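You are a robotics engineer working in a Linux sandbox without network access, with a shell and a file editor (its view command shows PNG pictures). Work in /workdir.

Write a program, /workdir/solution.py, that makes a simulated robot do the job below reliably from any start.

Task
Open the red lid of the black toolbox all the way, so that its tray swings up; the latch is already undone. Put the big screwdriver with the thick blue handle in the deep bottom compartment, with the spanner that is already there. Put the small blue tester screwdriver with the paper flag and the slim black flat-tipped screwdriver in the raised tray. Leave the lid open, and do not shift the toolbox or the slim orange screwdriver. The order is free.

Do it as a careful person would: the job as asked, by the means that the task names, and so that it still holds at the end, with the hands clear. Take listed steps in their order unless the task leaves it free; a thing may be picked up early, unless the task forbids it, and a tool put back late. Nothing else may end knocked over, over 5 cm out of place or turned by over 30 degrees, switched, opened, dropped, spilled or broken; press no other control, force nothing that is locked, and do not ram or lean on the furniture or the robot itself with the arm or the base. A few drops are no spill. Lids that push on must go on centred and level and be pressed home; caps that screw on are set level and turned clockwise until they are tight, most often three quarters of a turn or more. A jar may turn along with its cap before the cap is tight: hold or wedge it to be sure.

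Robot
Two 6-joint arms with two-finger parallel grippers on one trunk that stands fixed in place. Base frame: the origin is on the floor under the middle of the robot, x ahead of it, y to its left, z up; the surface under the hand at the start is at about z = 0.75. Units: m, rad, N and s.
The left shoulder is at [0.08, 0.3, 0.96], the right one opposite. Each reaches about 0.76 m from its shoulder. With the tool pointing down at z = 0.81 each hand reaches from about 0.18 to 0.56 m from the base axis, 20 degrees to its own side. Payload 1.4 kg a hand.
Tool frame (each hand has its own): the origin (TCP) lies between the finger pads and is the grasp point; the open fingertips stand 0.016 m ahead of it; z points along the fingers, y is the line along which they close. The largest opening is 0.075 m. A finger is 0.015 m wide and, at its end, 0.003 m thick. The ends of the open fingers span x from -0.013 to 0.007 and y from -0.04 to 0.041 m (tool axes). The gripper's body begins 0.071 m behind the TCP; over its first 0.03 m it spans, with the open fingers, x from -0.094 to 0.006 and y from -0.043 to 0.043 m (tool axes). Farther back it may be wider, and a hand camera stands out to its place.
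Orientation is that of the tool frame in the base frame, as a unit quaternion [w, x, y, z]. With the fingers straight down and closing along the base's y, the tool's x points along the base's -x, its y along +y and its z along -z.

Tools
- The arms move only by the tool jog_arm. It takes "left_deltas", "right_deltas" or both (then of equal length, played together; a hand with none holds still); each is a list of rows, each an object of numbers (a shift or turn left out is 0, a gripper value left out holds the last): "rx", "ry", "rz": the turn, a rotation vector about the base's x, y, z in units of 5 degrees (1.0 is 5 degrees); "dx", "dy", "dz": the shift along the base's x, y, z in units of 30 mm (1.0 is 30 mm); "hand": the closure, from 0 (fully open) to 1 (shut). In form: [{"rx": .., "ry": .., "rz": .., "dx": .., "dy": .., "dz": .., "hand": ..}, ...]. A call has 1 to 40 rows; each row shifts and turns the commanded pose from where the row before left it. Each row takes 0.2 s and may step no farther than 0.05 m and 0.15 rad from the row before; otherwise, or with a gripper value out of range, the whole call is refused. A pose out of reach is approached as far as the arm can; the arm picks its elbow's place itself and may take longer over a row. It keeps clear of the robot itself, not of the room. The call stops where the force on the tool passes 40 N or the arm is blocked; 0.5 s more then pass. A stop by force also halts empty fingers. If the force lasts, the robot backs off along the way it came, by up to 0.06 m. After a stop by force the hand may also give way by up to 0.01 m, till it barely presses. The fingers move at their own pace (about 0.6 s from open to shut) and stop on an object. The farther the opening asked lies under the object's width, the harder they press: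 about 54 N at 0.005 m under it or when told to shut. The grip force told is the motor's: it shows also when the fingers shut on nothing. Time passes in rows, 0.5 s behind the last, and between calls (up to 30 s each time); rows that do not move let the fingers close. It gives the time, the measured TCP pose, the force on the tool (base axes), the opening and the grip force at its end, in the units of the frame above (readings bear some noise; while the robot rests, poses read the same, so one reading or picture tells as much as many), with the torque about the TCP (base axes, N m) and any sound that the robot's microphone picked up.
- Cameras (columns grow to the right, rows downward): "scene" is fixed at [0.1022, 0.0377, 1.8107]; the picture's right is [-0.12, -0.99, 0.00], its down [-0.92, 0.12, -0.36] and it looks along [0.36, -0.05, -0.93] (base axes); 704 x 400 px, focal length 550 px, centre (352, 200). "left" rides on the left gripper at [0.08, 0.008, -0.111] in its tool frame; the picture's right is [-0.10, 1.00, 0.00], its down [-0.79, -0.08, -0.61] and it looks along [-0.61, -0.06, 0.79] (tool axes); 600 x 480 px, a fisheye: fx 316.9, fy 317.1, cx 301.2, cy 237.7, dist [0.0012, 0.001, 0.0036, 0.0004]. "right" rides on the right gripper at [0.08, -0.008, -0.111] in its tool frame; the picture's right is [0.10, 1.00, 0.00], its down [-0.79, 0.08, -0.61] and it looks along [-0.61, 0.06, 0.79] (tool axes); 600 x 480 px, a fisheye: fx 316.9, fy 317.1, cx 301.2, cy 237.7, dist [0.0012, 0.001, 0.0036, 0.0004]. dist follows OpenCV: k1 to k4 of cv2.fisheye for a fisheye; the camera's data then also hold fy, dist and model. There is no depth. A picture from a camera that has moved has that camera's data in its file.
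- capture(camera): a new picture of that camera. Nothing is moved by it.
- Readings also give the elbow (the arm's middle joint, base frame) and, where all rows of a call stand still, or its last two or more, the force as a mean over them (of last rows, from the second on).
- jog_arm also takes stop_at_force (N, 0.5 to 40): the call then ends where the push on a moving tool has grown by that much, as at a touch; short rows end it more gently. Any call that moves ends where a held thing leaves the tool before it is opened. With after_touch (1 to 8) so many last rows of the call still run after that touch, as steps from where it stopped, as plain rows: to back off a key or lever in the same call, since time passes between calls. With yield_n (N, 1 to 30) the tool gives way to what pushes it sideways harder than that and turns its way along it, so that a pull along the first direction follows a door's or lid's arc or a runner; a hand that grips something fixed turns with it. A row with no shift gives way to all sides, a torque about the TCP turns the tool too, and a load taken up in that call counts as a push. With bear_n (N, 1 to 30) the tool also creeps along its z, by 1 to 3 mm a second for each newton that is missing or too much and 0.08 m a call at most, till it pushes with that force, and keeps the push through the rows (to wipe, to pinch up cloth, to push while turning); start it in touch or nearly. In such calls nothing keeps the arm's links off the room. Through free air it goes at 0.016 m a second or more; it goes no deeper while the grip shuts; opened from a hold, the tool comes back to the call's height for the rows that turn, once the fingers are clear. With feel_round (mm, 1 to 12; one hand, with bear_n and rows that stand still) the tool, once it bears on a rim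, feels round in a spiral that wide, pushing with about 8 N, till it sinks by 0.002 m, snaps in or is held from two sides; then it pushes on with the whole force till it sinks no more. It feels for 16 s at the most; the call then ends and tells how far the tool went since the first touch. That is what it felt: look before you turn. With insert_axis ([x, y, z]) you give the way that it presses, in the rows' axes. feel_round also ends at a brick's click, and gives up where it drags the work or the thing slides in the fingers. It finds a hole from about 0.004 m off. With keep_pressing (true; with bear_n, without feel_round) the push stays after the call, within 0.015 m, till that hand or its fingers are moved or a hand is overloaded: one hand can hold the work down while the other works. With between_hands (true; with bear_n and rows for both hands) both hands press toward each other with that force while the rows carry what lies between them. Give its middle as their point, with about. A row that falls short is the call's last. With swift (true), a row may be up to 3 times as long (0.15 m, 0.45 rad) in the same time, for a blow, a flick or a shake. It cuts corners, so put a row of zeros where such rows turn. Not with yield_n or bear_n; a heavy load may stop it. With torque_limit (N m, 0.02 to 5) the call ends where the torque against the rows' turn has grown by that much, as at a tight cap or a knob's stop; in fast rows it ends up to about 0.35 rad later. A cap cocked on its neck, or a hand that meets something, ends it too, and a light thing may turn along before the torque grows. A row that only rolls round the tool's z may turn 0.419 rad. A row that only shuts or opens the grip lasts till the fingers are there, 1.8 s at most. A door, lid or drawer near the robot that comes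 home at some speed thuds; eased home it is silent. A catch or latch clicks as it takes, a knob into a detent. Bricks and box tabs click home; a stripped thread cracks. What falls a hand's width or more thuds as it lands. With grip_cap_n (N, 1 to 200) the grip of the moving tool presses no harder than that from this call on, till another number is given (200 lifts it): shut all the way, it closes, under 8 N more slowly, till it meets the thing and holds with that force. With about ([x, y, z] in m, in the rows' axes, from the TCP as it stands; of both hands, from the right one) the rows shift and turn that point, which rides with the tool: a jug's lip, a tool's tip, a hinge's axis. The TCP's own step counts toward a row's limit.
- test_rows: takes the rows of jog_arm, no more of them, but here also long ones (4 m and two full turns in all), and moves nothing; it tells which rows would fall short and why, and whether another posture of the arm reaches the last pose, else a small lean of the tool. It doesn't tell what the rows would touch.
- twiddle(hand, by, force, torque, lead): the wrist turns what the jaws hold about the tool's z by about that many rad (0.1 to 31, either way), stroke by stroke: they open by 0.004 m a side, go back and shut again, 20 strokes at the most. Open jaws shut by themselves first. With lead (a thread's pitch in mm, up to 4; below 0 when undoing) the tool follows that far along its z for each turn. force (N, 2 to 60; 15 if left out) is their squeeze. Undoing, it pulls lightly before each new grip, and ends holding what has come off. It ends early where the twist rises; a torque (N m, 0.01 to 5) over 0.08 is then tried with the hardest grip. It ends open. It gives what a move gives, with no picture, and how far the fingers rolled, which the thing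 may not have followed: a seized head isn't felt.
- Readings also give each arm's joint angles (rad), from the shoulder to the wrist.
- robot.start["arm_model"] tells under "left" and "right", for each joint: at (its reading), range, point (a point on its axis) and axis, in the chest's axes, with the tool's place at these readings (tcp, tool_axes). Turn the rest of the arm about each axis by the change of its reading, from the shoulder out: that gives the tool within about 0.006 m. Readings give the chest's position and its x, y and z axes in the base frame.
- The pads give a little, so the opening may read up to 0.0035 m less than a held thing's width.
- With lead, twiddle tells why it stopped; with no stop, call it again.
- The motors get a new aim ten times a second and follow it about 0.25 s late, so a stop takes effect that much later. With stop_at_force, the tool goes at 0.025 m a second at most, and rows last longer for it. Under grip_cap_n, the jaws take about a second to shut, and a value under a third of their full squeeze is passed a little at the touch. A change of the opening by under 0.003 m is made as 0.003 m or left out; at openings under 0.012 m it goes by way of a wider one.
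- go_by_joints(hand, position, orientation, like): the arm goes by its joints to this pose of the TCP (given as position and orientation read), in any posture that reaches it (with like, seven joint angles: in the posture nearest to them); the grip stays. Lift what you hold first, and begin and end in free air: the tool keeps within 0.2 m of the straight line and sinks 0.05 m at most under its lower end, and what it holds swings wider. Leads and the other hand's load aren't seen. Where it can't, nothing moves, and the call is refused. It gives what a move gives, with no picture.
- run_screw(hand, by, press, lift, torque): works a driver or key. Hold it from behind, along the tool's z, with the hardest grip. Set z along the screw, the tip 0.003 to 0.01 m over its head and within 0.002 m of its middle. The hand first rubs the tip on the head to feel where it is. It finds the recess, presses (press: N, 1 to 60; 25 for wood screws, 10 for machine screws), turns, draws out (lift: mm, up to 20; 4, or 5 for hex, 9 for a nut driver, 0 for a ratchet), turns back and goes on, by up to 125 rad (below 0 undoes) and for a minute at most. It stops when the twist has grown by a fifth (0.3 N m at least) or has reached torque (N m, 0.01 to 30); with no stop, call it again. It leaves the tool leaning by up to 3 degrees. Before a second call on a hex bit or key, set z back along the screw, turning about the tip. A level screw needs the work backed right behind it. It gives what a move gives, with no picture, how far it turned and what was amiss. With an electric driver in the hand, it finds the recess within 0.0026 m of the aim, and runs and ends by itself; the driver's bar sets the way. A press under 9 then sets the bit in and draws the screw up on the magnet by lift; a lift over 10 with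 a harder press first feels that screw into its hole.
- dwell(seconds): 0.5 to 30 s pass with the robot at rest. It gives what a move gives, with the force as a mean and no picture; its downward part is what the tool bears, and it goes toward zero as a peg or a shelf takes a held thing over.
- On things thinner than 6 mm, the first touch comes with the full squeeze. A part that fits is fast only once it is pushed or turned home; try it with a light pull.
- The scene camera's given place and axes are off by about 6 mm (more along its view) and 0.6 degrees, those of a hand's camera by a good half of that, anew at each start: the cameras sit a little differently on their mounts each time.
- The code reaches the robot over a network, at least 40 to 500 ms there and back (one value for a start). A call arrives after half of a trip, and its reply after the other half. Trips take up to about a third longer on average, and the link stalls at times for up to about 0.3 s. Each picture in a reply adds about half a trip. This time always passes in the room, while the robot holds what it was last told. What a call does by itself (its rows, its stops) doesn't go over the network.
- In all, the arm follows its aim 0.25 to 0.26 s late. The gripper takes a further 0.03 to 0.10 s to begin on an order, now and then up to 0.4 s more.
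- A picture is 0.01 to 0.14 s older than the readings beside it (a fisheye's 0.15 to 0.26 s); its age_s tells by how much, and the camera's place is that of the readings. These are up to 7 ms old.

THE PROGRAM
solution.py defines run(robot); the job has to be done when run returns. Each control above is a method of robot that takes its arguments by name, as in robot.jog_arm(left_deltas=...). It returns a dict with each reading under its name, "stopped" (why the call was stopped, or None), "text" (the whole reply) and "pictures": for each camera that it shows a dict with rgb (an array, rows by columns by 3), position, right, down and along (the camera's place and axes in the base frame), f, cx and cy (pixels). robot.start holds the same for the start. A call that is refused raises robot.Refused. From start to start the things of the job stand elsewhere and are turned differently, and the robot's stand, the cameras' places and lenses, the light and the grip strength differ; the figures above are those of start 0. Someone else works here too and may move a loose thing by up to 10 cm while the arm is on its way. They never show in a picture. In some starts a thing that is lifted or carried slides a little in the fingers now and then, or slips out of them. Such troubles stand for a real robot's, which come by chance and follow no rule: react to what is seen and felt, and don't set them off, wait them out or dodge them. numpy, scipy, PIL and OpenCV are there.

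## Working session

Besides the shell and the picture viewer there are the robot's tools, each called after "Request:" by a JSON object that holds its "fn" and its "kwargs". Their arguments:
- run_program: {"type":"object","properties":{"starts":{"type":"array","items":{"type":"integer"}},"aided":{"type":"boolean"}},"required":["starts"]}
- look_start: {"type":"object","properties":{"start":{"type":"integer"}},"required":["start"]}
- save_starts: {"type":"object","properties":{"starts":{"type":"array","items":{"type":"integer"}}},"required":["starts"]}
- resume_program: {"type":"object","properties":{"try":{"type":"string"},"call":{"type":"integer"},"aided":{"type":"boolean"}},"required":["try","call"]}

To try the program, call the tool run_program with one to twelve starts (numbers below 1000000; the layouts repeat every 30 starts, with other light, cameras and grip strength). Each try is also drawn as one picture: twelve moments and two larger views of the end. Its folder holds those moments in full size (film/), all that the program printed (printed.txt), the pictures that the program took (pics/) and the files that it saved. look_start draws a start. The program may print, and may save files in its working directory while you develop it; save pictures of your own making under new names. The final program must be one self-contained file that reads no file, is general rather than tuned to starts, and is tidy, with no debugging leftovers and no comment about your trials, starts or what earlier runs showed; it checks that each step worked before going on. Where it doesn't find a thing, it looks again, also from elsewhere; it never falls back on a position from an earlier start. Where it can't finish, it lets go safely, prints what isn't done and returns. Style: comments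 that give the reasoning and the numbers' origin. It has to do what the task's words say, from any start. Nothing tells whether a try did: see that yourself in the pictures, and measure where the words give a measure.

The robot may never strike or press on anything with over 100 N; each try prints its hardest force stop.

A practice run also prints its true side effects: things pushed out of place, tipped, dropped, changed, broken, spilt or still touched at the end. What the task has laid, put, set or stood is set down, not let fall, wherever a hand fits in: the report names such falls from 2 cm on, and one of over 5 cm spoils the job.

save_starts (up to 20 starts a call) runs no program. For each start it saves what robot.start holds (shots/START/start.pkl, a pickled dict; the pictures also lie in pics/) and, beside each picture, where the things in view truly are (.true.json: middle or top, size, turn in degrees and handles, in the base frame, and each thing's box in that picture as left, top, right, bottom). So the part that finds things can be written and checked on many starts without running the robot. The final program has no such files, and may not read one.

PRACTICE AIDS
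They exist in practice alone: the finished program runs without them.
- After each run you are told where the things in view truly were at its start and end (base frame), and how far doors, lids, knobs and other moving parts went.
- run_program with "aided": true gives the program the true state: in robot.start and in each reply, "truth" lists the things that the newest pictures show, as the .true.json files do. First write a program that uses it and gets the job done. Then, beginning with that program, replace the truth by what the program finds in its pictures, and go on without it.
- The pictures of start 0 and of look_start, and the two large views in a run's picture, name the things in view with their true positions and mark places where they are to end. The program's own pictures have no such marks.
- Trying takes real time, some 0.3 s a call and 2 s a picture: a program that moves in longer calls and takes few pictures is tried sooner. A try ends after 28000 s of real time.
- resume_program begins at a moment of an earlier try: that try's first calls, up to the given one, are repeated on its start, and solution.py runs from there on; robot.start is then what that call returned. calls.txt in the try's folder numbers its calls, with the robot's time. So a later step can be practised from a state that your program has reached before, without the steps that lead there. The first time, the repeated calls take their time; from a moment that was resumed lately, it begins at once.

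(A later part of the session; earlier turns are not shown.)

```bash
cd /workdir; cat src/c_robot.py; cat tools/plans.py
```

```text
# --------------------------------------------------------------------------------------------------------- the robot

# The joints' errors: a part that stays, and a part that changes with posture and load. Together they give the
# "some millimetres and 2 to 6 degrees" of the data sheet.
FIXED_ERROR = np.array([15, 15, 20, 30, 30, 30]) * 1e-3
LOOSE_ERROR = np.array([3, 6, 8, 8, 7, 7]) * 1e-3
FRICTION = np.array([3, 29, 5, 4, 5, 4]) * 1e-3         # by how much each joint trails; the shoulder per metre of reach


class Arm:
    """One arm. Its postures are true joint angles: the readings plus the errors that World has estimated."""

    def __init__(self, world, name, slot):
        self.world, self.name, self.side = world, name, SIDES[name]
        self.fixed, self.loose = slice(slot, slot + 6), slice(slot + 6, slot + 12)
        self.mount, self.mount_support = given_mount(self.side), 0
        self.aim = self.read_pose()
        self.tool = self.hold = None                    # what it holds, and how
        self.is_aside = self.knows_box = False
        self.barred = []                                # readings that the robot's controller did not go to

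    def read(self, key):
        return np.array(self.world.reply[f'{self.name}_{key}'])

    def read_pose(self):
        return self.read('position'), Rotation.from_quat(np.roll(self.read('orientation'), -1)).as_matrix()

    def reading(self):
        return inverse(self.side, *self.read_pose())

    def error(self, x=None):
        x = self.world.x if x is None else x
        return x[self.fixed] + x[self.loose]

    def posture(self):
        return self.reading() + self.error()

    def pose(self):
        return forward(self.side, self.posture())[:2]

    def joints(self, p, R):
        return inverse(self.side, p, R)

    def opening(self):
        return float(self.read('gripper_width'))

    def holds(self):
        """Whether the opening fits the handle. The pads give by up to 3.5 mm, and the handle is waisted."""
        return 0.65 * self.tool.thickness < self.opening() < self.tool.thickness + 0.004

    def balls(self):
        hand = hand_balls(self.opening())
        return hand if self.tool is None else np.vstack([hand, self.tool.balls(*self.hold)])

    def cover(self, q, balls):
        """Centres and radii, in this posture, of these balls on the hand and of four more on the forearm and wrist."""
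        p, R, links = forward(self.side, q)
        hand = p[..., None, :] + balls[..., :3] @ np.swapaxes(R, -1, -2)
        forearm = links[..., :1, :] + np.array([[0.5], [0.75]]) * (links[..., 1:2, :] - links[..., :1, :])
        return (np.concatenate([hand, forearm, links[..., 1:, :]], -2),
                np.concatenate([balls[..., 3], np.full(balls.shape[:-2] + (4,), LINK_RADIUS)], -1))

    def strain(self, q):
        """Cost of a posture: joints near their limits, and parts so near the robot that its controller would balk."""
        q = q - self.error()
        room = spare(q)
        p, R, links = forward(self.side, q)
        elbow, wrist = links[..., 0, :], links[..., 1, :]
        outside = from_robot(p[..., None, :] + OUTER_BALLS[:, :3] @ np.swapaxes(R, -1, -2)) - OUTER_BALLS[:, 3]
        return (((over(0.2 - room) / 0.1) ** 2 + (over(0.08 - room) / 0.015) ** 2).sum(-1)
                + (over(0.095 - from_segment(p + R @ CAMERA, elbow, wrist)) / 0.005) ** 2       # camera and forearm
                + (over(0.155 - from_segment(0, elbow[..., :2], wrist[..., :2])) / 0.006) ** 2  # mast and forearm
                + (over(0.08 - outside.min(-1)) / 0.004) ** 2                                   # hand and trunk
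                + sum(50 * np.exp(-(norm(q - barred) / 0.25) ** 2) for barred in self.barred))

    def calibrate(self, reply):
        support, mount = find_mount(View(reply['pictures'][self.name], self), self.side)
        if support > self.mount_support:
            self.mount_support, self.mount = support, mount

    def send(self, rows, **options):
        before = self.reading()
        try:
            self.world.reply = self.world.robot.jog_arm(**{f'{self.name}_deltas': rows}, **options)
            trouble = self.world.reply['stopped']
        except self.world.robot.Refused as refusal:
            trouble = str(refusal)
        self.world.forget(self, norm(self.reading() - before))
        if trouble:
            self.aim = self.read_pose()
            raise Setback(f'the {self.name} arm stopped: {trouble}')

    def follow(self, postures, free=True):
        """Goes through these postures, a row each. Unless it is free, it may be meeting something on the way."""
        expected, rows, readings = self.reading(), [], np.array(postures) - self.error()
        if spare(readings).min() < 0:
            raise Setback(f'the {self.name} arm cannot reach that far')
        for q in readings:
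            # A joint that is to move is aimed ahead by what friction makes it trail. The shoulder's grows with its load.
            friction = FRICTION * [1, UPPER_ARM * np.sin(q[1]) + FOREARM * np.sin(q[1] + q[2]) + 0.05, 1, 1, 1, 1]
            aimed = q + friction * np.clip((q - expected) / 0.002, -1, 1)
            expected = np.clip(expected, aimed - friction, aimed + friction)
            p, R, _ = forward(self.side, aimed)
            step = np.r_[(p - self.aim[0]) / 0.03, rotvec(R @ self.aim[1].T) / (5 * DEG)]
            parts = int(max(norm(step[:3]), norm(step[3:])) / 1.6) + 1          # a row may have 1.67 and 1.72 units
            rows += parts * [dict(zip(('dx', 'dy', 'dz', 'rx', 'ry', 'rz'), (step / parts).tolist()))]
            self.aim = p, R
        rows.append({'dz': 0.0})                        # time to come to rest, so that a picture shows this pose
        for first in range(0, len(rows), 40):
            self.send(rows[first:first + 40])
        (p, R), (P, Q, _) = self.read_pose(), forward(self.side, expected)
        shift, twist = p - P, rotvec(R @ Q.T)
        if norm(shift) > 0.025 or norm(twist) > 3 * DEG:
            self.aim = p, R                             # the robot goes on from as far as it got
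            self.barred.append(readings[-1])
            raise Setback(f'the {self.name} arm did not get where it was sent')
        if free:                                        # part of what is left is sag, and will be there next time too
            self.aim = self.aim[0] + 0.3 * shift, spin(0.3 * twist) @ self.aim[1]

    def slide(self, p, R, pace=0.01, free=True):
        """Goes in a straight line, at pace metres a row."""
        p0, R0 = self.pose()
        twist = rotvec(R @ R0.T)
        share = np.linspace(0, 1, int(max(norm(p - p0), 0.2 * norm(twist)) / pace) + 2)[1:, None]
        self.follow(self.joints(p0 + share * (p - p0), spin(share * twist) @ R0), free)

    def settle(self, p, R, tolerance=0.0015):
        """Goes there, and corrects what friction leaves. Returns how far off it still is."""
        for _ in range(5):
            if norm(self.pose()[0] - p) < tolerance and norm(rotvec(R @ self.pose()[1].T)) < 1.5 * DEG:
                break
            self.slide(p, R)
        return norm(self.pose()[0] - p)

    def set_opening(self, opening):
        self.send([{'hand': float(np.clip(1 - opening / FULL_OPENING, 0, 1))}])

    def close_on(self, thickness):
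        """The lower finger of a leaning hand rises as it closes. So it closes slowly, and the hand sinks meanwhile."""
        openings = np.linspace(self.opening(), thickness + 0.004, 5)
        sink = (openings[0] - openings[-1]) / 2 * abs(self.pose()[1][2, 1])
        self.aim = self.aim[0] - sink * UP, self.aim[1]
        self.send([{'dz': -sink / 4 / 0.03, 'hand': 1 - opening / FULL_OPENING} for opening in openings[1:].tolist()])
        self.set_opening(0)


class World:
    """What is known of the toolbox, the screwdrivers and the robot's own errors.

    x holds the box's x, y and heading, the scene camera's shift and turn, and each arm's joint errors. It is the state
    of a Kalman filter whose measurements are the box's edges in the pictures.
    """

    def __init__(self, robot):
        self.robot, self.reply = robot, robot.start
        self.x = np.zeros(33)
        self.covariance = np.diag(np.r_[0.03, 0.03, 0.1, 0.006, 0.006, 0.01, [0.6 * DEG] * 3,
                                        FIXED_ERROR, LOOSE_ERROR, FIXED_ERROR, LOOSE_ERROR] ** 2)
        self.arms = [Arm(self, 'left', 9), Arm(self, 'right', 21)]
        self.tools = screwdrivers()
        self.is_found = self.is_open = False
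        self.lid_turns = 0
        self.scene = self.overview = None               # the scene camera's last view, and the bare table in it
        self.handled = None                             # the screwdriver that has been gripped since
        self.fields = {state: DistanceField(state) for state in (False, True)}
        self.solids = {state: box_solids(state) for state in (False, True)}

    def from_box(self, points):
        return np.r_[self.x[:2], TABLE] + points @ turn(2, self.x[2]).T

    def to_box(self, points):
        return (points - np.r_[self.x[:2], TABLE]) @ turn(2, self.x[2])

    def adopt(self, x, covariance):
        """Takes over a refined estimate. The screwdrivers were seen together with the box, so they go along with it."""
        places = [(tool, self.to_box(tool.middle), tool.heading - self.x[2]) for tool in self.tools if tool.bay]
        self.x, self.covariance = x, covariance
        for tool, middle, heading in places:
            tool.middle, tool.heading = self.from_box(middle), heading + x[2]

    def forget(self, arm, distance):
        """The loose errors that were learnt in one posture fade as the arm leaves it; over 0.7 rad to a third."""
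        kept = np.ones(33)
        kept[arm.loose] = np.exp(-distance / 0.7)
        self.x = self.x * kept
        self.covariance = self.covariance * np.outer(kept, kept)
        self.covariance[arm.loose, arm.loose] += np.diag((1 - kept[arm.loose] ** 2) * LOOSE_ERROR ** 2)

    def doubt_box(self, distance):
        """The box may have moved by about this much."""
        self.covariance[:3, :3] += np.diag([1, 1, 16]) * distance ** 2

    def gaps(self, arm, q, balls, ignore=None, grounded=None):
        """The room round each of these balls on the hand, and round the arm.

        If the hand is grounded in a bay, its fingers are meant to touch the floor there, which then does not count.
        """
        points, radii = arm.cover(q, balls)
        local = self.to_box(points)
        if grounded:
            local[..., :FINGER_BALLS, 2] = np.maximum(local[..., :FINGER_BALLS, 2], grounded.clutter * MM + 0.018)
        room = np.minimum(local[..., 2], self.fields[self.is_open](local))
        for tool in self.tools:
            if tool.bay and tool is not ignore:
                # To brush against one that is already in the box does no harm.
                room = np.minimum(room, tool.distance(points) + 0.006 * (tool.bay != TABLETOP))
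        return room - radii

    def place(self, view, x, in_box=False):
        """Puts the view where the estimate x has its camera, in the base frame or in the box's."""
        if view.arm is None:
            view.eye, view.axes = view.given[0] + x[3:6], view.given[1] @ spin(x[6:9]).T
        else:
            p, R, _ = forward(view.arm.side, view.reading + view.arm.error(x))
            view.eye, view.axes = p + R @ view.arm.mount[0], view.arm.mount[1] @ R.T
        if in_box:
            view.eye, view.axes = (view.eye - np.r_[x[:2], TABLE]) @ turn(2, x[2]), view.axes @ turn(2, x[2])

    def capture(self, arm=None):
        """A new picture from that arm's camera, or from the scene camera, with the robot masked out."""
        name = arm.name if arm else 'scene'
        view = View(self.robot.capture(camera=name)['pictures'][name], arm)
        self.place(view, self.x)
        for other in self.arms:
            p, R, links = forward(other.side, other.posture())
            if other is arm:
                for part in hand_parts(arm.opening()):
                    view.hide(p + part @ R.T, 4)
            elif arm is None:
                pad = int(0.06 * view.lens['f'] / norm(view.eye - links[0]))
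                for part in ([shoulder(other.side), links[0]], links[:2], [*links[1:], p, p + R @ CAMERA]):
                    view.hide(np.array(part), pad)
        return view

    def fit_box(self, view, guess, is_open):
        slack = 0.025 if view.arm and not view.arm.knows_box else 0.008
        fit = fit_edges(view, lambda x: self.place(view, x, True),
                        lambda slack: box_edges(view, self.solids[is_open], slack), guess, self.covariance, slack)
        self.place(view, self.x)
        return fit

    def look(self, arm, enough=100):
        """A picture from the hand. If it shows enough of the box's outline as expected, that refines the estimate."""
        view = self.capture(arm)
        x, covariance, good, share = self.fit_box(view, self.x, self.is_open)
        view.fits = good >= enough and share > 0.45     # a glimpse of one side may be a shadow's edge
        if view.fits:
            self.adopt(x, covariance)
            arm.knows_box = True
            self.place(view, x)
        return view

    def sight(self, view, tool):
        """Finds a screwdriver in a close view, and tells whether it still lies where it was seen from above.

        Its place beside the box is known to 3 mm from there, so it is a landmark too, where little of the box shows.
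        """
        score, middle, heading = spot(view, tool, TABLETOP, tool.handle(), 0.04)
        if score < SEEN or np.cos(heading - tool.heading) < np.cos(12 * DEG):
            return False
        ray = view.axes @ (middle + tool.grip * turn(2, heading)[:, 0] - view.eye)
        known, own_axes = self.to_box(tool.handle()), turn(2, heading - self.x[2])[:, :2]

        def miss(x):                                    # along the handle and across it
            self.place(view, x, True)
            way = ray @ view.axes
            return (view.eye + way * (known[2] - view.eye[2]) / way[2] - known) @ own_axes

        off = miss(self.x)
        slope = np.array([miss(self.x + nudge) - off for nudge in 1e-6 * np.eye(len(self.x))]).T / 1e-6
        weight = np.linalg.inv(slope @ self.covariance @ slope.T + np.diag([0.005, 0.003]) ** 2)
        if off @ weight @ off > 5 ** 2:
            return False
        gain = self.covariance @ slope.T @ weight
        self.adopt(self.x - gain @ off, self.covariance - gain @ slope @ self.covariance)
        tool.heading = heading
        tool.middle = self.from_box(known + own_axes @ (miss(self.x) * [0.5, 1])) - tool.grip * tool.axis()
        return True

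    def recognise_box(self, view):
        """Seeks the box afresh in a view from above, both shut and open. The wrong model misses most of its edges."""
        self.doubt_box(0.02)
        fits = [(*self.fit_box(view, np.r_[box, self.x[3:]], is_open), is_open) for is_open in (False, True)
                for box in (find_box(view, self.solids[is_open]), self.x[:3] if self.is_found else None) if box is not None]
        fits = [fit for fit in fits if fit[2] >= 70 and fit[3] > 0.55]
        if fits:
            x, covariance, _, _, self.is_open = max(fits, key=lambda fit: fit[2] * fit[3])
            self.adopt(x, covariance)
            self.place(view, x)
            self.is_found = True
        return bool(fits)

    def hide_box(self, view):
        for solid in self.solids[self.is_open]:
            view.hide(self.from_box(solid.corners), 3)
        view.hide(self.from_box(np.array(list(product(*np.reshape(LATCH, (3, 2))))) * MM), 3)
"""plans.py [hook] LAYOUT...: plans the job offline from the true places"""
import sys,pickle,time
exec(open('/tmp/core.py').read())
np.set_printoptions(precision=0,suppress=True,linewidth=200)
L=pickle.load(open('tools/L.pkl','rb'))
NAMES=['big cross-head screwdriver','slim flat screwdriver','mains tester screwdriver','slim cross-head screwdriver']
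BAY={BOTTOM:'bot',TRAY:'tra',TABLETOP:'tab'}
class Robot: start=pickle.load(open('shots/0/start.pkl','rb'))
w=World(Robot); Q={}
Arm.posture=lambda a: Q[a.name]; W={}
Arm.opening=lambda a: W[a.name]
def route(arm,goal):
    t0=time.time()
    try: q,room=plan_route(w,arm,goal); r=f'{len(q)}/{room.min()/MM:.0f}/{room[len(room)//4:-len(room)//4].min()/MM:.0f}'
    except Setback: r='NOROUTE'
    Q[arm.name]=goal; return r
def setup(s):
    w.x[:]=0; w.x[:2]=L[s]['toolbox lid']['centre'][:2]; w.tools=screwdrivers(); w.is_open=False
    for t,n in zip(w.tools,NAMES): t.middle=np.r_[L[s][n]['centre'][:2],TABLE+t.thickness/2]; t.heading=L[s][n]['yaw']*DEG; t.bay=TABLETOP
    for a in w.arms: Q[a.name]=mirrored(a,PARKED); W[a.name]=0.075; a.tool=None
    v=View(pickle.load(open(f'shots/{s}/start.pkl','rb'))['pictures']['scene'],None); w.is_open=True; w.hide_box(v); w.is_open=False
    v.free&=v.silhouette(np.array([[x,y,TABLE] for x in (.26,.9) for y in (-.7,.7)]),0)
    v.inland=cv2.distanceTransform(v.free,cv2.DIST_L2,3); w.overview=v
def carry(t):
    out=''
    for k in range(3):
        for a in w.arms: Q[a.name]=mirrored(a,PARKED)
        try: pl=plan_carry(w,t,k<2)
        except Setback as e: return out+f' |NOWAY {t.name[4:7]}'
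        arm=pl.arm; W[arm.name]=spread(t); p,R=grasp_pose(t,pl.grasp_flip,pl.grasp)
        r1=route(arm,arm.joints(p-STAND_OFF*R[:,2],R)); arm.tool,arm.hold=t,in_hand(t,p,R); W[arm.name]=t.thickness; t.bay=None
        P,R2=lay_pose(w,t,arm.hold,pl.bay,pl.lay_flip,pl.lay); r2=route(arm,arm.joints(P,R2)); arm.tool=None
        t.middle,t.heading=laid(w,t,pl.bay,pl.lay_flip,pl.lay); t.bay=pl.bay
        out+=f' |{t.name[4:7]} {arm.name[0]}{BAY[pl.bay]} {pl.cost:.0f} {r2}'+(' NOROUTE1' if r1=='NOROUTE' else '')
        if t.bay!=TABLETOP: break
    return out
if __name__=='__main__':
  only=sys.argv[1]=='hook'
  for s in map(int,sys.argv[1+only:]):
    setup(s)
    try:
        arm,x=plan_hook(w); p,R=hook_pose(w,x,np.array([HOOK_WAIT,HOOK_IN,HOOK_ARC[-1],HOOK_PUSH[-1]]))
        q=arm.joints(p,R); v=view_posture(w, arm, w.from_box(0.08 * UP), 0.38, 45*DEG, 0); l=forward(arm.side,q)[2]
        route(arm,v[1]); out=f'{s:2d} {arm.name[0]} {x[:3]/DEG} {arm.strain(q).sum():.0f} mast {from_segment(0,l[:,0,:2],l[:,1,:2]).min()/MM:.0f} {route(arm,q[0])}'
    except Setback as e: out=f'{s:2d} HOOK {e}'
    w.is_open=True
    if not only:
        for t in w.tools[:3]: out+=carry(t)
    print(out,flush=True)
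```

```bash
cd /workdir; cat src/a_geometry.py
```

```text
"""Opens the toolbox and stows three screwdrivers in it.

The arms' readings are off by millimetres and degrees, and the box is so light that a finger drags it. So the box
itself serves as the calibration target: every picture of it refines one estimate of the box's place and of the arms'
and cameras' errors. Grasps, places and paths are then planned against a model of the box and the hands.

Lengths are in metres and angles in radians, except in tables that are marked as mm.
"""
from contextlib import suppress
from copy import copy
from dataclasses import dataclass
from itertools import product

import cv2
import numpy as np
from scipy.interpolate import BSpline
from scipy.ndimage import map_coordinates
from scipy.optimize import minimize
from scipy.spatial import ConvexHull
from scipy.spatial.transform import Rotation

MM, DEG = 0.001, np.pi / 180
TABLE = 0.75
UP = np.array([0.0, 0.0, 1.0])


class Setback(Exception):
    """A step did not work out; the job goes on with a fresh look."""


# ---------------------------------------------------------------------------------------------------------- geometry
# These helpers take single values or stacks of them alike.

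def turn(axis, angle):
    """Rotation about the x (0), y (1) or z (2) axis."""
    i, j = (axis + 1) % 3, (axis + 2) % 3
    R = np.zeros(np.shape(angle) + (3, 3))
    R[..., axis, axis] = 1
    R[..., i, i] = R[..., j, j] = np.cos(angle)
    R[..., j, i] = np.sin(angle)
    R[..., i, j] = -np.sin(angle)
    return R


def spin(vector):
    return Rotation.from_rotvec(vector).as_matrix()


def rotvec(R):
    return Rotation.from_matrix(R).as_rotvec()


def apply(R, v):
    return (R @ np.asarray(v)[..., None])[..., 0]


def vec(*parts):
    return np.stack(np.broadcast_arrays(*parts), -1).astype(float)


def norm(v):
    return np.sqrt((v * v).sum(-1))


def unit(v):
    return v / (norm(v)[..., None] + 1e-12)


def over(x):
    return np.maximum(x, 0)


def from_segment(point, a, b):
    share = np.clip(((point - a) * (b - a)).sum(-1) / (norm(b - a) ** 2 + 1e-12), 0, 1)
    return norm(a + share[..., None] * (b - a) - point)


def lowest(cost, low, high, starts, rounds=40):
    """Minimises a cost that takes a stack of parameter rows, from each start. Returns (cost, parameters)."""
    low, span = np.asarray(low, float), np.asarray(high, float) - low
    probe = np.vstack([np.zeros(len(low)), 1e-4 * np.eye(len(low))])

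    def with_slope(u):
        c = cost(low + (u + probe) * span)
        return c[0], (c[1:] - c[0]) / 1e-4

    fits = [minimize(with_slope, np.clip((s - low) / (span + 1e-12), 0, 1), jac=True, method='L-BFGS-B',
                     bounds=[(0, 1)] * len(low), options={'maxiter': rounds, 'maxfun': 2 * rounds, 'ftol': 1e-4})
            for s in starts]
    best = min(fits, key=lambda fit: fit.fun)
    return best.fun, low + best.x * span


def search(cost, low, high, samples=300, keep=3):
    """The same for a cost with several valleys: starts from the best of many random samples."""
    rows = np.random.default_rng(0).uniform(low, high, (samples, len(low)))
    return lowest(cost, low, high, rows[np.argsort(cost(rows))[:keep]])


# -------------------------------------------------------------------------------------------------------- kinematics
# Link lengths and ranges are those of robot.start["arm_model"]. The joints are: swing about the vertical, shoulder
# pitch, elbow (0 is straight), wrist pitch, wrist yaw and tool roll.

SIDES = {'left': 1, 'right': -1}
UPPER_ARM, FOREARM, NECK, KINK = 0.264, 0.2522, 0.074, 0.2402
WRIST = np.array([-0.0443, 0, -0.167])          # where the last two axes cross, in the tool frame
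DOWN = np.diag([-1.0, 1.0, -1.0])               # the tool pointing straight down
JOINT_HIGH = np.array([2.0, 2.059, 2.81, 1.536, 1.45, 2.059])
JOINT_LOW = np.array([-2.0, -1.536, 0.0, -1.536, -1.45, -2.059])


def shoulder(side):
    return np.array([0.06, 0.3 * side, 0.96])


def forward(side, q):
    """Tool position and orientation for joint angles, and the places of elbow, wrist pitch and wrist."""
    a = q[..., 1]
    b = a + q[..., 2]
    c = b + KINK + q[..., 3]
    out = 0.02 + np.cumsum(vec(UPPER_ARM * np.sin(a), FOREARM * np.sin(b), NECK * np.sin(c)), -1)
    up = np.cumsum(vec(UPPER_ARM * np.cos(a), FOREARM * np.cos(b), NECK * np.cos(c)), -1)
    links = shoulder(side) + vec(out * np.cos(q[..., :1]), out * np.sin(q[..., :1]), up)
    R = turn(2, q[..., 0]) @ turn(1, c - np.pi) @ turn(0, q[..., 4]) @ turn(2, q[..., 5]) @ DOWN
    return links[..., 2, :] - R @ WRIST, R, links


def inverse(side, p, R):
    """Joint angles for a tool pose. Out of reach the elbow angle comes out negative, the more so the farther."""
    w = p + R @ WRIST - shoulder(side)
    swing = np.arctan2(w[..., 1], w[..., 0])
    M = turn(2, -swing) @ R @ DOWN
    c = np.pi + np.arctan2(M[..., 0, 2], M[..., 2, 2])
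    x = np.hypot(w[..., 0], w[..., 1]) - 0.02 - NECK * np.sin(c)
    z = w[..., 2] - NECK * np.cos(c)
    cos = (x * x + z * z - UPPER_ARM ** 2 - FOREARM ** 2) / (2 * UPPER_ARM * FOREARM)
    elbow = np.arccos(np.clip(cos, -1, 1))
    a = np.arctan2(x, z) - np.arctan2(FOREARM * np.sin(elbow), UPPER_ARM + FOREARM * np.cos(elbow))
    return vec(swing, a, elbow - np.sqrt(2 * over(cos - 1)), c - a - elbow - KINK,
               -np.arcsin(np.clip(M[..., 1, 2], -1, 1)), np.arctan2(M[..., 1, 0], M[..., 1, 1]))


def spare(q):
    """How far each joint is from its limit. For the elbow this is the reach that is left, 0.1 for each 13 mm."""
    room = np.minimum(q - JOINT_LOW, JOINT_HIGH - q)
    room[..., 2] = np.minimum(0.5 * q[..., 2] * abs(q[..., 2]), JOINT_HIGH[2] - q[..., 2])
    return room


def from_robot(points):
    """Distance to the robot's own platform, shoulders and mast. Its controller keeps the hand up to 0.07 m from these."""
    platform = norm(over(abs(points - [0, 0, 0.5]) - [0.12, 0.38, 0.32]))
    shoulders = norm(vec(points[..., 0] - 0.06, abs(points[..., 1]) - 0.3, over(points[..., 2] - 0.98))) - 0.015
    return np.minimum(np.minimum(platform, shoulders), norm(points[..., :2]) - 0.03)


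def attitude(heading, pitch=0.0, lean=0.0):
    """The tool over a rod that lies along heading: pitched along the rod, and leaning about it."""
    return turn(2, heading) @ turn(0, lean) @ turn(1, -np.asarray(pitch)) @ DOWN


# ------------------------------------------------------------------------------------------------------------ shapes
# The hand, in mm in the tool frame. The body is as the robot's data sheet gives it. The fingers are wedges, measured
# in the hand cameras' pictures; each row is a section: its z, its far edge in x (the near one is at 7), its thickness.

FULL_OPENING = 0.075
FINGER = np.array([[14.5, -5, 3], [5, -13, 4], [-5, -21, 5], [-16, -28, 8], [-28, -36, 13], [-40, -43, 18],
                   [-52, -52, 22], [-65, -60, 22]]) * MM
TIP_CORNERS = np.array([[7, 0, 14.5], [-5, 0, 14.5]]) * MM
BODY_BALLS = np.array(
    [[x, y, -84, 16] for x in (-80, -56, -32, -8) for y in (-29, -10, 10, 29)]
    + [[x, y, z, 0] for x in (-94, -61, -27, 6) for y in (-43, 43) for z in (-68, -100)]
    + [[-44, 0, -125, 36], [88, 0, -121, 22]]                           # roll motor and camera
    + [[x, 0, -125, 11] for x in (0, 20, 40, 60)]) * MM                 # the camera's stalk
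CAMERA = np.array([88, 0, -121]) * MM
OUTER_BALLS = np.array([[x, y, z, 0] for x in (-94, 6) for y in (-43, 43) for z in (-68, -100)]
                       + [[88, 0, -121, 22], [0, 0, 0, 25], [-44, 0, -167, 15]]) * MM     # camera, fingers, wrist
LINK_RADIUS = 0.045


def hand_balls(opening):
    """Rows of (x, y, z, radius) that cover a hand; the fingers come first."""
    fingers = [[x, s * (opening / 2 + thick - MM), z, MM]
               for z, far, thick in FINGER for x in np.linspace(far, 7 * MM, 3) for s in (1, -1)]
    return np.vstack([fingers, BODY_BALLS])


def hand_parts(opening):
    """Corners of the convex parts that the hand's own camera sees: the two fingers and the body."""
    fingers = [[[x, s * (opening / 2 + y), z] for z, far, thick in FINGER for x in (far, 7 * MM) for y in (0, thick)]
               for s in (1, -1)]
    body = [[x, y, z] for x in (-0.094, 0.008) for y in (-0.06, 0.06) for z in (-0.063, -0.15)]
    return [np.array(part) for part in (*fingers, body)]


FINGER_BALLS = 6 * len(FINGER)

# The toolbox, in mm, measured by fitting pictures taken from several sides. Its frame stands on the table under the
# middle of the shut lid, with x toward the hinge. Blocks are (x0, x1, y0, y1, z0, z1) and mirrored in y.
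HINGE = np.array([75, 0, 95]) * MM
LID_RADIUS = 0.145                              # from the hinge to the lid's front face; the catch stands out 8 mm more
LID_OPEN = 120 * DEG
LATCH = [-92, -69, -24, 24, 48, 86]
SHUT_BLOCKS = np.array([[-70, 78, -139, 139, 0, 135], [-78, -70, -17, 17, 95, 103], LATCH]) * MM
OPEN_BLOCKS = np.array([
    [-70, -63, -139, 139, 0, 95], [61, 78, -139, 139, 0, 97], [-70, 78, 126, 139, 0, 95], LATCH,        # walls
    [-63, 61, -126, 126, 0, 4], [-8, 16, -105, 105, 0, 14],                                             # floor, spanner
    [44, 51, -128, 128, 109, 134], [116, 125, -128, 128, 109, 134], [44, 125, 120, 128, 109, 134],      # tray walls
    [47, 120, -126, 126, 109, 112], [20, 60, 126, 136, 80, 122]]) * MM                                  # its floor, links
LID_BLOCKS = np.array([[-64, 64, -132, 132, 124, 135], [-78, -64, -138, 138, 95, 125],                  # as if shut
                       [-70, 70, 131, 138, 95, 125]]) * MM


@dataclass(frozen=True)
class Bay:
    """A place where screwdrivers lie, in mm in the box frame."""
    floor: float
    clutter: float                              # how high what lies on the floor anyway reaches
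    walls: tuple                                # their x and y ranges and their top
    middles: tuple                              # the x and y ranges in which a screwdriver's middle is laid
    skew: float                                 # the most that it is laid askew, in degrees
    lanes: tuple                                # the x at which a handle lies best

    def corners(self, z):
        return np.array([[x, y, z] for x in self.walls[0] for y in self.walls[1]]) * MM


# Behind the spanner a handle would roll under the tray. The tray has room for two side by side, and bits at its left end.
BOTTOM = Bay(4, 14, ((-63, 61), (-126, 126), 95), ((-50, 45), (-35, 40)), 35, (-15,))
TRAY = Bay(112, 112, ((47, 120), (-122, 122), 134), ((60, 106), (-40, 5)), 8, (73, 94))
TABLETOP = Bay(0, 0, (), ((-220, 50), (-350, 350)), 180, ())


class DistanceField:
    """Signed distance to the toolbox, shut or open, tabulated every 2.5 mm out to 80 mm from it."""
    CELL, CORNER, CELLS = 0.0025, np.array([-0.175, 0.0, 0.0]), (182, 89, 128)

    def __init__(self, is_open):
        grid = self.CORNER + self.CELL * np.moveaxis(np.indices(self.CELLS), 0, -1)
        self.table = self.to_blocks(grid, OPEN_BLOCKS if is_open else SHUT_BLOCKS)
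        if is_open:
            self.table = np.minimum(self.table, self.to_blocks(HINGE + (grid - HINGE) @ turn(1, LID_OPEN), LID_BLOCKS))

    @staticmethod
    def to_blocks(points, blocks):
        nearest = np.inf
        for block in blocks:
            dx, dy, dz = (np.maximum(block[2 * k] - points[..., k], points[..., k] - block[2 * k + 1]) for k in range(3))
            inside = np.minimum(np.maximum(np.maximum(dx, dy), dz), 0)
            nearest = np.minimum(nearest, np.sqrt(over(dx) ** 2 + over(dy) ** 2 + over(dz) ** 2) + inside)
        return nearest

    def __call__(self, points):
        cells = (vec(points[..., 0], abs(points[..., 1]), points[..., 2]) - self.CORNER) / self.CELL
        return map_coordinates(self.table, np.moveaxis(cells, -1, 0), order=1, mode='nearest')


class Screwdriver:
    """A screwdriver's shape and, once it has been seen, its place: a bay, its middle and its tip's heading."""

    def __init__(self, name, goal, grip, sections):
        """sections: (from, to, radius, colour) in mm along its axis; grip: where on the axis it is taken."""
        self.name, self.goal, self.grip = name, goal, grip * MM
        stations = [(s, radius, colour) for a, b, radius, colour in sections for s in np.arange(a + 4, b, 8.0)]
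        self.along = np.array([s[0] for s in stations]) * MM
        self.radius = np.array([s[1] for s in stations]) * MM
        self.colour = np.array([s[2] for s in stations])
        self.thickness = 2 * self.radius.max()
        self.bay = self.middle = self.heading = None
        self.score = 0.0                        # its likeness there
        self.turns, self.has_eluded = 0, False  # how often it was gone for, and whether the last time was in vain

    def axis(self):
        return turn(2, self.heading)[:, 0]

    def handle(self):
        return self.middle + self.grip * self.axis()

    def balls(self, middle, axis):
        """Rows of (x, y, z, radius) that cover it when it lies so."""
        points = middle[..., None, :] + self.along[::2, None] * axis[..., None, :]
        return np.concatenate([points, np.broadcast_to(self.radius[::2, None], points.shape[:-1] + (1,))], -1)

    def distance(self, points):
        offset = points - self.middle
        along = np.clip(offset @ self.axis(), self.along[0], self.along[-1])
        return norm(offset - along[..., None] * self.axis()) - np.interp(along, self.along, self.radius)


def screwdrivers():
    """Measured in pictures from above. They are taken by the handle, as near their balance point as it is thick."""
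    return [
        Screwdriver('the big blue screwdriver', BOTTOM, -38,
                    [(-79, -31, 12.5, 'blue'), (-31, -15, 11, 'blue'), (-15, 9, 9, 'blue'), (9, 79, 2.3, 'metal')]),
        Screwdriver('the slim black screwdriver', TRAY, -26, [(-67, 3, 5.2, 'black'), (3, 67, 1.7, 'metal')]),
        Screwdriver('the blue tester', TRAY, -34,
                    [(-68, -60, 6.5, 'orange'), (-58, -18, 7, 'blue'), (-18, 6, 4.5, 'blue'), (20, 52, 3, 'blue'),
                     (52, 68, 1.3, 'metal')]),
        Screwdriver('the orange screwdriver', None, -26, [(-68, 2, 5.2, 'orange'), (2, 68, 1.7, 'metal')])]
```

```bash
cd /workdir; cat src/b_vision.py
```

```text
# ------------------------------------------------------------------------------------------------------------ vision

class View:
    """A picture with its lens. eye and axes (rows: right, down, along) say where it was taken from."""

    def __init__(self, picture, arm):
        self.lens, self.arm, self.fits, self.ground = picture, arm, False, 'table'
        self.reading = arm and arm.reading()
        self.given = np.array(picture['position']), np.array([picture[k] for k in ('right', 'down', 'along')])
        self.eye, self.axes = self.given
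        rgb = cv2.GaussianBlur(picture['rgb'].astype(np.float32), (0, 0), 0.8)
        other = rgb[..., 1:].max(-1)
        self.redness = rgb[..., 0] - 1.25 * other                   # linear, so that an edge lies at its half height
        self.chroma = (rgb[..., 0] - other) / (rgb[..., 0] + 6)     # lid over 0.45, table under 0.3, in sun or shade
        self.hue = self.chroma - abs(rgb[..., 1] - rgb[..., 2]) / (rgb[..., 0] + 6)     # the lid's rim over 0.25, wood under 0.1
        self.grey = rgb.mean(-1)
        self.log = np.log(rgb + 6)                                  # a shadow shifts all three alike; 6 damps the grain
        self.free = np.zeros(self.grey.shape, np.uint8)             # where neither the robot nor the frame is
        self.free[4:-4, 4:-4] = 1
        if 'dist' in picture:
            rows, columns = np.indices(self.free.shape)
            self.free[np.hypot(columns - picture['cx'], rows - picture['cy']) > 1.05 * picture['f']] = 0

    def project(self, points):
        c, lens = (points - self.eye) @ self.axes.T, self.lens
        off = np.hypot(c[..., 0], c[..., 1]) + 1e-12
        if 'dist' in lens:
            angle = np.arctan2(off, c[..., 2])
            scale = angle * np.polyval([*lens['dist'][::-1], 1], angle ** 2) / off
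        else:
            scale = 1 / np.maximum(c[..., 2], 1e-3)
        return vec(lens['cx'] + lens['f'] * scale * c[..., 0], lens['cy'] + lens.get('fy', lens['f']) * scale * c[..., 1])

    @staticmethod
    def sample(image, pixels, order=1):
        at = np.moveaxis(pixels[..., ::-1], -1, 0)
        if image.ndim == 2:
            return map_coordinates(image, at, order=order, mode='nearest')
        return np.stack([map_coordinates(image[..., k], at, order=order, mode='nearest') for k in range(image.shape[2])], -1)

    def shows(self, pixels):
        return self.sample(self.free, pixels, 0) > 0

    def silhouette(self, corners, pad):
        """A mask of the convex hull of these points, with pad pixels round it."""
        steps = np.linspace(0, 1, 5)[:, None, None, None]
        pixels = self.project(corners[:, None] + steps * (corners - corners[:, None])).reshape(-1, 2)
        hull = cv2.convexHull(np.clip(pixels, -3000, 3000).astype(np.int32))
        return cv2.polylines(cv2.fillConvexPoly(0 * self.free, hull, 1), [hull], True, 1, 2 * pad + 1)

    def hide(self, corners, pad):
        self.free = self.free & (1 - self.silhouette(corners, pad))

    def through(self, corners, pad):
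        """The part of the view that is seen through the hull of these points."""
        part = copy(self)
        part.free = self.free & self.silhouette(corners, pad)
        return part

    def since(self, earlier):
        """What has changed since an earlier view from the same place, by more than grain or a pixel's shift explain."""
        change, brush = copy(self), np.ones((3, 3), np.uint8)
        change.log = abs(self.log - np.clip(self.log, cv2.erode(earlier.log, brush), cv2.dilate(earlier.log, brush)))
        change.free, change.ground = self.free & earlier.free, 'change'
        return change

    def hide_off_table(self, points):
        """Hides what has another hue than most of these points, by over 0.14, unless it is narrower than 40 mm."""
        hue, pixels = cv2.blur(self.log[..., ::2] - self.log[..., 1:2], (5, 5)), self.project(points)
        if self.shows(pixels).any():
            table = (norm(hue - np.median(self.sample(hue, pixels)[self.shows(pixels)], 0)) < 0.14) | (self.free == 0)
            table = cv2.morphologyEx(table.astype(np.uint8), cv2.MORPH_OPEN, np.ones((5, 5), np.uint8))
            size = int(0.04 * self.lens['f'] / (self.eye[2] - TABLE)) | 1
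            round_brush = cv2.getStructuringElement(cv2.MORPH_ELLIPSE, (size, size))
            self.free = self.free & cv2.morphologyEx(table, cv2.MORPH_CLOSE, round_brush)

    def hide_tool(self, tool):
        ends = tool.middle + tool.along[[0, -1], None] * tool.axis()
        self.hide(ends, int(0.6 * tool.thickness * self.lens['f'] / norm(tool.middle - self.eye)) + 1)

    def normals(self, points, tangents, outward):
        """Pixels of points on an outline, and its outward normals there."""
        pixels = self.project(points)
        t = unit(self.project(points + 1e-4 * tangents) - pixels)
        n = vec(t[:, 1], -t[:, 0])
        return pixels, n * np.sign((n * (self.project(points + 1e-4 * outward) - pixels)).sum(-1))[:, None]

    def span(self, points, slack):
        """By how many pixels these points may be off, if the camera is off by slack and by 1 degree for each 5 mm."""
        return self.lens['f'] * slack * (3.5 + 1 / norm(points - self.eye))

    def seek(self, pixels, normals, reach, red):
        """The clearest edge within reach along each normal: from red to not red, or from dark to lighter."""
        if not len(pixels):
            return pixels, np.zeros(0, bool)
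        reach, half = np.clip(reach, 4, 60), 6
        steps = np.arange(-reach.max() - 3, reach.max() + 3.5, 0.5)
        across = np.array([-1.5, 0, 1.5])[:, None, None, None] * vec(normals[:, 1], -normals[:, 0])[:, None]
        lines = pixels[:, None] + steps[:, None] * normals[:, None] + across
        chroma = self.sample(self.chroma, lines).mean(0)
        level = self.sample(self.redness if red else -self.grey, lines).mean(0)
        before, after = level[:, half - 3:-half - 3], level[:, half + 3:3 - half]
        if red:
            clear = (before - after) / 4 * (chroma[:, :-2 * half] > 0.38) * (level[:, 2 * half:] < 0.4 * level[:, :-2 * half])
        else:
            clear = np.log((6 - after) / (6 - before)) / 0.17
        clear *= (chroma[:, 2 * half:] < 0.42) * (abs(steps[half:-half]) <= reach[:, None])
        best, rows = clear.argmax(1), np.arange(len(pixels))
        # The area under the step places the edge to a fraction of a pixel, however blurred it is.
        step = level[rows[:, None], best[:, None] + np.arange(2 * half + 1)]
        high, low = step[:, :2].mean(1)[:, None], step[:, -2:].mean(1)[:, None]
        area = np.clip((step - low) / np.maximum(high - low, 1e-3), 0, 1).sum(1)
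        hits = pixels + (steps[best + half] + (area - half - 0.5) / 2)[:, None] * normals
        return hits, (clear[rows, best] > 1) & (abs(steps[best + half]) < reach - 0.5) & self.shows(hits)


def fit_edges(view, place, edges, guess, covariance, slack):
    """Fits parameters, known beforehand as guess and covariance, so that a model's outline meets the picture's edges.

    place(x) puts the view in the model's frame. edges(slack) gives model points, the pixels found for them, the normals
    there and how many were looked for. Returns x, its covariance, and the number and share of the points that fit.
    """
    x, prior = guess.copy(), np.linalg.inv(covariance)
    for slack in np.geomspace(slack, 0.0008, 7):
        place(x)
        points, hits, normals, sought = edges(slack)
        if len(points) < 10:
            return guess, covariance, 0, 0.0
        noise = np.hypot(0.7, 0.0005 * view.lens['f'] / norm(points - view.eye))    # the model is good to half a mm
        scale, misses = np.maximum(noise, view.span(points, slack) / 5), []
        for nudge in np.vstack([0 * x, 1e-6 * np.eye(len(x))]):
            place(x + nudge)
            misses.append(((view.project(points) - hits) * normals).sum(-1))
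        miss, slope, step = misses[0], (np.array(misses[1:]) - misses[0]).T / 1e-6, 0 * x
        for widen in (3, 2, 1.5, 1, 1, 1):
            # Cauchy weights; neighbouring points share the model's faults, so each counts as three times as noisy.
            weight = 1 / (1 + ((miss + slope @ step) / (scale * widen)) ** 2) / (3 * scale) ** 2
            known = slope.T @ (weight[:, None] * slope) + prior
            step = np.linalg.solve(known, -slope.T @ (weight * miss) - prior @ (x - guess))
        x = x + step
    good = int((abs(miss + slope @ step) < 2 * noise).sum())
    return x, np.linalg.inv(known), good, good / sought


class Solid:
    """A convex part of the toolbox, stacked from rounded rectangles: (half length in x, in y, corner radius, z) in mm."""

    def __init__(self, red, rings, x=0.0, swing=0.0):
        arc = np.arange(4)[:, None] * np.pi / 2 + np.linspace(0, np.pi / 2, 5)
        sx, sy = np.array([[1], [-1], [-1], [1]]), np.array([[1], [1], [-1], [-1]])
        corners = np.vstack([vec(x + sx * (a - r) + r * np.cos(arc), sy * (b - r) + r * np.sin(arc), z).reshape(-1, 3)
                             for a, b, r, z in rings]) * MM
        corners = HINGE + (corners - HINGE) @ turn(1, swing).T
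        hull = ConvexHull(corners)
        edges = [(f, g, *np.delete(hull.simplices[f], k)) for f, others in enumerate(hull.neighbors)
                 for k, g in enumerate(others) if g > f]
        self.red, self.planes, self.corners = red, hull.equations, corners
        self.faces, self.ends = np.array(edges)[:, :2], corners[np.array(edges)[:, 2:]]

    def outline(self, eye, spacing):
        """Points on its outline as seen from eye, spacing radians apart, with their tangents and outward directions."""
        facing = (self.planes[:, :3] @ eye + self.planes[:, 3] > 0)[self.faces]
        a, b = np.moveaxis(self.ends[facing[:, 0] != facing[:, 1]], 1, 0)
        reached = np.r_[0, np.cumsum(norm(unit(a - eye) - unit(b - eye)))]
        at = np.interp(np.arange(spacing / 2, reached[-1], spacing), reached, np.arange(len(reached)))
        a, b = a[at.astype(int)], b[at.astype(int)]
        outward = unit(np.cross(b - a, a - eye))
        return a + (at % 1)[:, None] * (b - a), unit(b - a), outward * np.sign(outward @ (eye - self.corners.mean(0)))[:, None]

    def covers(self, eye, points):
        """Whether the rays from eye through these points meet it."""
        height, climb = self.planes[:, :3] @ eye + self.planes[:, 3], (points - eye) @ self.planes[:, :3].T
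        meets = -height / np.where(abs(climb) < 1e-12, 1e-12, climb)
        return np.where(climb < 0, meets, 0).max(-1) < np.where(climb >= 0, meets, np.inf).min(-1)


def box_solids(is_open):
    """The parts whose outlines show, those that cover others first."""
    lid = Solid(True, [(69.8, 137.9, 13.8, 95), (64.6, 132.7, 10.4, 119.6), (62.6, 130.7, 12.7, 123.9),
                       (56.5, 124.6, 13.3, 132.5)], swing=LID_OPEN * is_open)
    rim = Solid(False, [(69.2, 138.5, 15.1, 85.3), (69.2, 138.5, 15.1, 95)])
    body = Solid(False, [(61.9, 127.2, 15.4, 2.7), (67.3, 135, 15.9, 85.3)])
    tray = Solid(False, [(31, 124, 6, 112), (40, 128.4, 6, 133)], x=85)
    return [tray, rim, body, lid] if is_open else [lid, rim, body]


def paint(solids, eye, points):
    """What the rays through these points should show: 0 background, 1 the red lid, 2 black plastic."""
    seen = np.zeros(points.shape[:-1], int)
    for solid in solids[::-1]:
        seen[solid.covers(eye, points)] = 1 if solid.red else 2
    return seen


def box_edges(view, solids, slack):
    """The edges that the box should show and those found for them. The view is placed in the box frame."""
    found, sought, pixel = [], 0, 1 / view.lens['f']
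    for solid in solids:
        points, tangents, outward = solid.outline(view.eye, (5 if 'dist' in view.lens else 3) * pixel)
        offsets = np.array([-5, -2, 2, 5])[:, None, None] * pixel * norm(points - view.eye)[:, None] * outward
        far_in, inside, outside, far_out = paint(solids, view.eye, points + offsets)
        pixels, normals = view.normals(points, tangents, outward)
        plain = (inside == (1 if solid.red else 2)) & (inside != outside) & (far_out != inside) & view.shows(pixels)
        plain &= (far_out == outside) & (far_in == inside)
        normals[outside == 1] *= -1
        for red in (True, False):
            # Shadows make dark edges too, so a far search trusts only the red ones.
            chosen = plain & (((inside == 1) | (outside == 1)) == red) & (red or slack < 0.01)
            hits, ok = view.seek(pixels[chosen], normals[chosen], view.span(points[chosen], slack), red)
            found.append((points[chosen][ok], hits[ok], normals[chosen][ok]))
            sought += chosen.sum()
    return (*(np.vstack(part) for part in zip(*found)), sought)


def find_box(view, solids):
    """Roughly the box's x, y and heading in a picture from above, or None: by the red patch as long as the lid."""
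    cell = 0.004
    grid = vec(np.arange(0.26, 1.0, cell)[None], np.arange(-0.65, 0.65, cell)[:, None], TABLE + 0.13)
    pixels = view.project(grid)
    red = ((view.sample(view.hue, pixels) > 0.17) & view.shows(pixels)).astype(np.uint8)
    red = cv2.morphologyEx(red, cv2.MORPH_CLOSE, np.ones((5, 5), np.uint8))
    red = cv2.drawContours(red, cv2.findContours(red, cv2.RETR_EXTERNAL, cv2.CHAIN_APPROX_NONE)[0], -1, 1, -1)
    red = cv2.morphologyEx(red, cv2.MORPH_OPEN, np.ones((5, 5), np.uint8))
    patches = [contour for contour in cv2.findContours(red, cv2.RETR_EXTERNAL, cv2.CHAIN_APPROX_NONE)[0]
               if abs(max(cv2.minAreaRect(contour)[1]) * cell - 0.285) < 0.05]
    if not patches:
        return None
    patch = max(patches, key=cv2.contourArea)
    _, size, angle = cv2.minAreaRect(patch)
    heading = ((angle + 90 * (size[0] > size[1]) + 90) % 180 - 90) * DEG       # the latch is on the robot's side
    centre = grid[cv2.drawContours(0 * red, [patch], 0, 1, -1) > 0].mean(0)
    near = centre + vec(np.arange(-0.3, 0.3, 0.006)[:, None], np.arange(-0.25, 0.25, 0.006), 0).reshape(-1, 3)
    box, R = np.r_[centre[:2], TABLE], turn(2, heading)
    for _ in range(3):                          # shift the model until its red part lies where the patch does
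        box += centre - near[paint(solids, (view.eye - box) @ R, (near - box) @ R) == 1].mean(0)
    return np.r_[box[:2], heading]


# The hand cameras sit up to some millimetres off their given places, which is too much for the 8 mm catch. The outline
# of the open fingers tells where they are. These are that outline's lines for the right hand, in mm in the tool frame,
# each with its outward direction; the left hand is the mirror image.
FINGER_LINES = [([(7, -39.3, 14.5), (7, -43, -10), (7, -57.2, -46)], (0, -1, 0)),
                ([(7, 39.3, 14.5), (7, 43.1, -10), (7, 58.9, -50)], (0, 1, 0)),
                ([(-6.2, -37.5, 15), (-20.3, -37.5, -3), (-41.4, -37.5, -40)], (0, 1, 0)),
                ([(-4, 37.5, 15), (-19.4, 37.5, -3), (-43.8, 37.5, -40)], (0, -1, 0)),
                ([(7, -24, -65.2), (7, -5, -65.2)], (0, 0, 1)), ([(7, 2, -75.3), (7, 18, -75.3)], (0, 0, 1))]


def given_mount(side):
    """A hand camera's place and axes in the tool frame, as the data sheet has them."""
    return (np.array([0.0804, 0.0079 * side, -0.111]),
            np.array([[-0.0982 * side, 0.9952, 0], [-0.7871, -0.0778 * side, -0.612], [-0.609, -0.06 * side, 0.7909]]))


def find_mount(view, side):
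    """The camera's true mount, from a picture of the open fingers, and how many outline points bear it out."""
    rows = []
    for line, outward in FINGER_LINES:
        for a, b in zip(np.array(line), np.array(line[1:])):
            count = int(norm(b - a) / 2)
            rows += [(MM * (a + (b - a) * (k + 0.5) / count), unit(b - a), outward) for k in range(count)]
    points, tangents, outward = np.moveaxis(np.array(rows) * [1, -side, 1], 1, 0)
    eye, axes = given_mount(side)

    def place(x):
        view.eye, view.axes = eye + x[:3], axes @ spin(x[3:]).T

    def edges(slack):
        pixels, normals = view.normals(points, tangents, outward)
        hits, ok = view.seek(pixels, normals, view.span(points, slack), False)
        return points[ok], hits[ok], normals[ok], len(points)

    x, _, good, _ = fit_edges(view, place, edges, np.zeros(6), np.diag(np.repeat([0.005, 0.008], 3) ** 2), 0.005)
    place(x)
    return good, (view.eye, view.axes)


# A screwdriver in full view has a likeness of 0.65 to 0.9. Half hidden it has less, and so have seams and small dark things.
SEEN, SURE = 0.45, 0.6


def tint(view, colour, thing, background):
    """How strongly the step in log colour from the background to a thing speaks for that colour; about 1 if it is."""
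    if view.ground == 'change':
        return (thing.mean(-1) - background.mean(-1) - 0.01) / 0.05
    step = thing - background
    bluer, darker = step[..., 2] - step[..., 0], -step.mean(-1)
    if colour == 'blue':                        # the step is larger from the brown table than from the grey box
        return (bluer - 0.15) / 0.6 if view.ground == 'table' else (bluer - 0.1) / 0.2
    if colour == 'orange':
        return -bluer / 0.5
    if colour == 'black':
        return darker / 0.5 - over(bluer - 0.45) / 0.2 - over(-bluer - 0.15) / 0.2
    return abs(darker) / 0.2                    # steel is lighter or darker, as the light falls


def likeness(view, tool, middles, axes):
    """How well the picture shows this screwdriver at each of these places; up to 1.

    Every 8 mm along it, its colour must stand out from both sides, which no shadow's edge or larger thing does.
    Beyond either end it must not.
    """
    past = np.array([0.009, 0.015])
    along = np.r_[tool.along, tool.along[0] - past, tool.along[-1] + past]
    radius, wanted = (np.r_[values, values[[1, 1, -1, -1]]] for values in (tool.radius, tool.colour))
    points = middles[:, None] + along[:, None] * axes[:, None]
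    rays = points - view.eye
    pad = np.maximum(0.003, 1.8 * norm(rays) / view.lens['f'])
    lanes = np.stack(np.broadcast_arrays(-radius - pad, radius + pad, -0.6 * radius, 0.6 * radius))
    pixels = view.project(points + lanes[..., None] * unit(np.cross(axes[:, None], rays)))
    colours, shown = view.sample(view.log, pixels), view.shows(pixels).all(0)
    marks = np.zeros(shown.shape)
    for colour in set(wanted):
        part = colours[:, :, wanted == colour]
        marks[:, wanted == colour] = np.tanh(over(tint(view, colour, part[2:], part[:2])).min(0))
    marks[:, -4:] *= -1
    marks = np.where(shown, marks, np.r_[np.full(len(along) - 4, 0.35), np.zeros(4)])   # hidden parts say little
    # Black on black makes no change; steel has no colour of its own.
    weight = np.where(wanted == 'black', 0.1, 1.0) if view.ground == 'change' else np.where(wanted == 'metal', 0.5, 1.0)
    return marks @ weight / weight[:-4].sum()


def spot(view, tool, bay, centre, reach):
    """The best match (likeness, middle, heading) with the handle within reach of centre, on that bay's floor."""
    cell = 0.003
    span = np.arange(-reach, reach, cell)
    grid = vec(centre[0] + span[:, None], centre[1] + span, TABLE + bay.floor * MM + tool.thickness / 2)
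    pixels = view.project(grid)
    flat = view.sample(view.log, pixels)
    stands_out = tint(view, tool.colour[3], flat, cv2.medianBlur((over(flat) * 45).astype(np.uint8), 23) / 45)
    stands_out = cv2.GaussianBlur(stands_out, (0, 0), tool.thickness / cell / 4) * view.shows(pixels)
    ridge = (stands_out > 0.35) & (stands_out > 0.85 * cv2.dilate(stands_out, np.ones((3, 3), np.uint8)))
    ridge &= np.indices(ridge.shape).sum(0) % 2 == 0
    if not ridge.any():
        return 0.0, None, None
    seeds = grid[ridge][np.argsort(-stands_out[ridge])[:500]]
    rows = np.array([[*seed, heading] for seed in seeds for heading in np.arange(0, 360, 10) * DEG])

    def rate(handles):
        axes = turn(2, handles[:, 3])[..., 0]
        middles = handles[:, :3] - tool.grip * axes
        return likeness(view, tool, middles, axes), middles

    random = np.random.default_rng(0)
    for keep, scatter in ((60, 1.0), (30, 0.7), (12, 0.4), (6, 0.2), (3, 0.1)):
        best = rows[np.argsort(-rate(rows)[0])[:keep]]
        rows = np.vstack([best, np.repeat(best, 1200 // keep, 0)])
        rows[keep:] += scatter * random.normal(size=rows[keep:].shape) * [0.003, 0.003, 0, 3 * DEG]
    scores, middles = rate(rows)
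    return scores.max(), middles[scores.argmax()], rows[scores.argmax(), 3]
```

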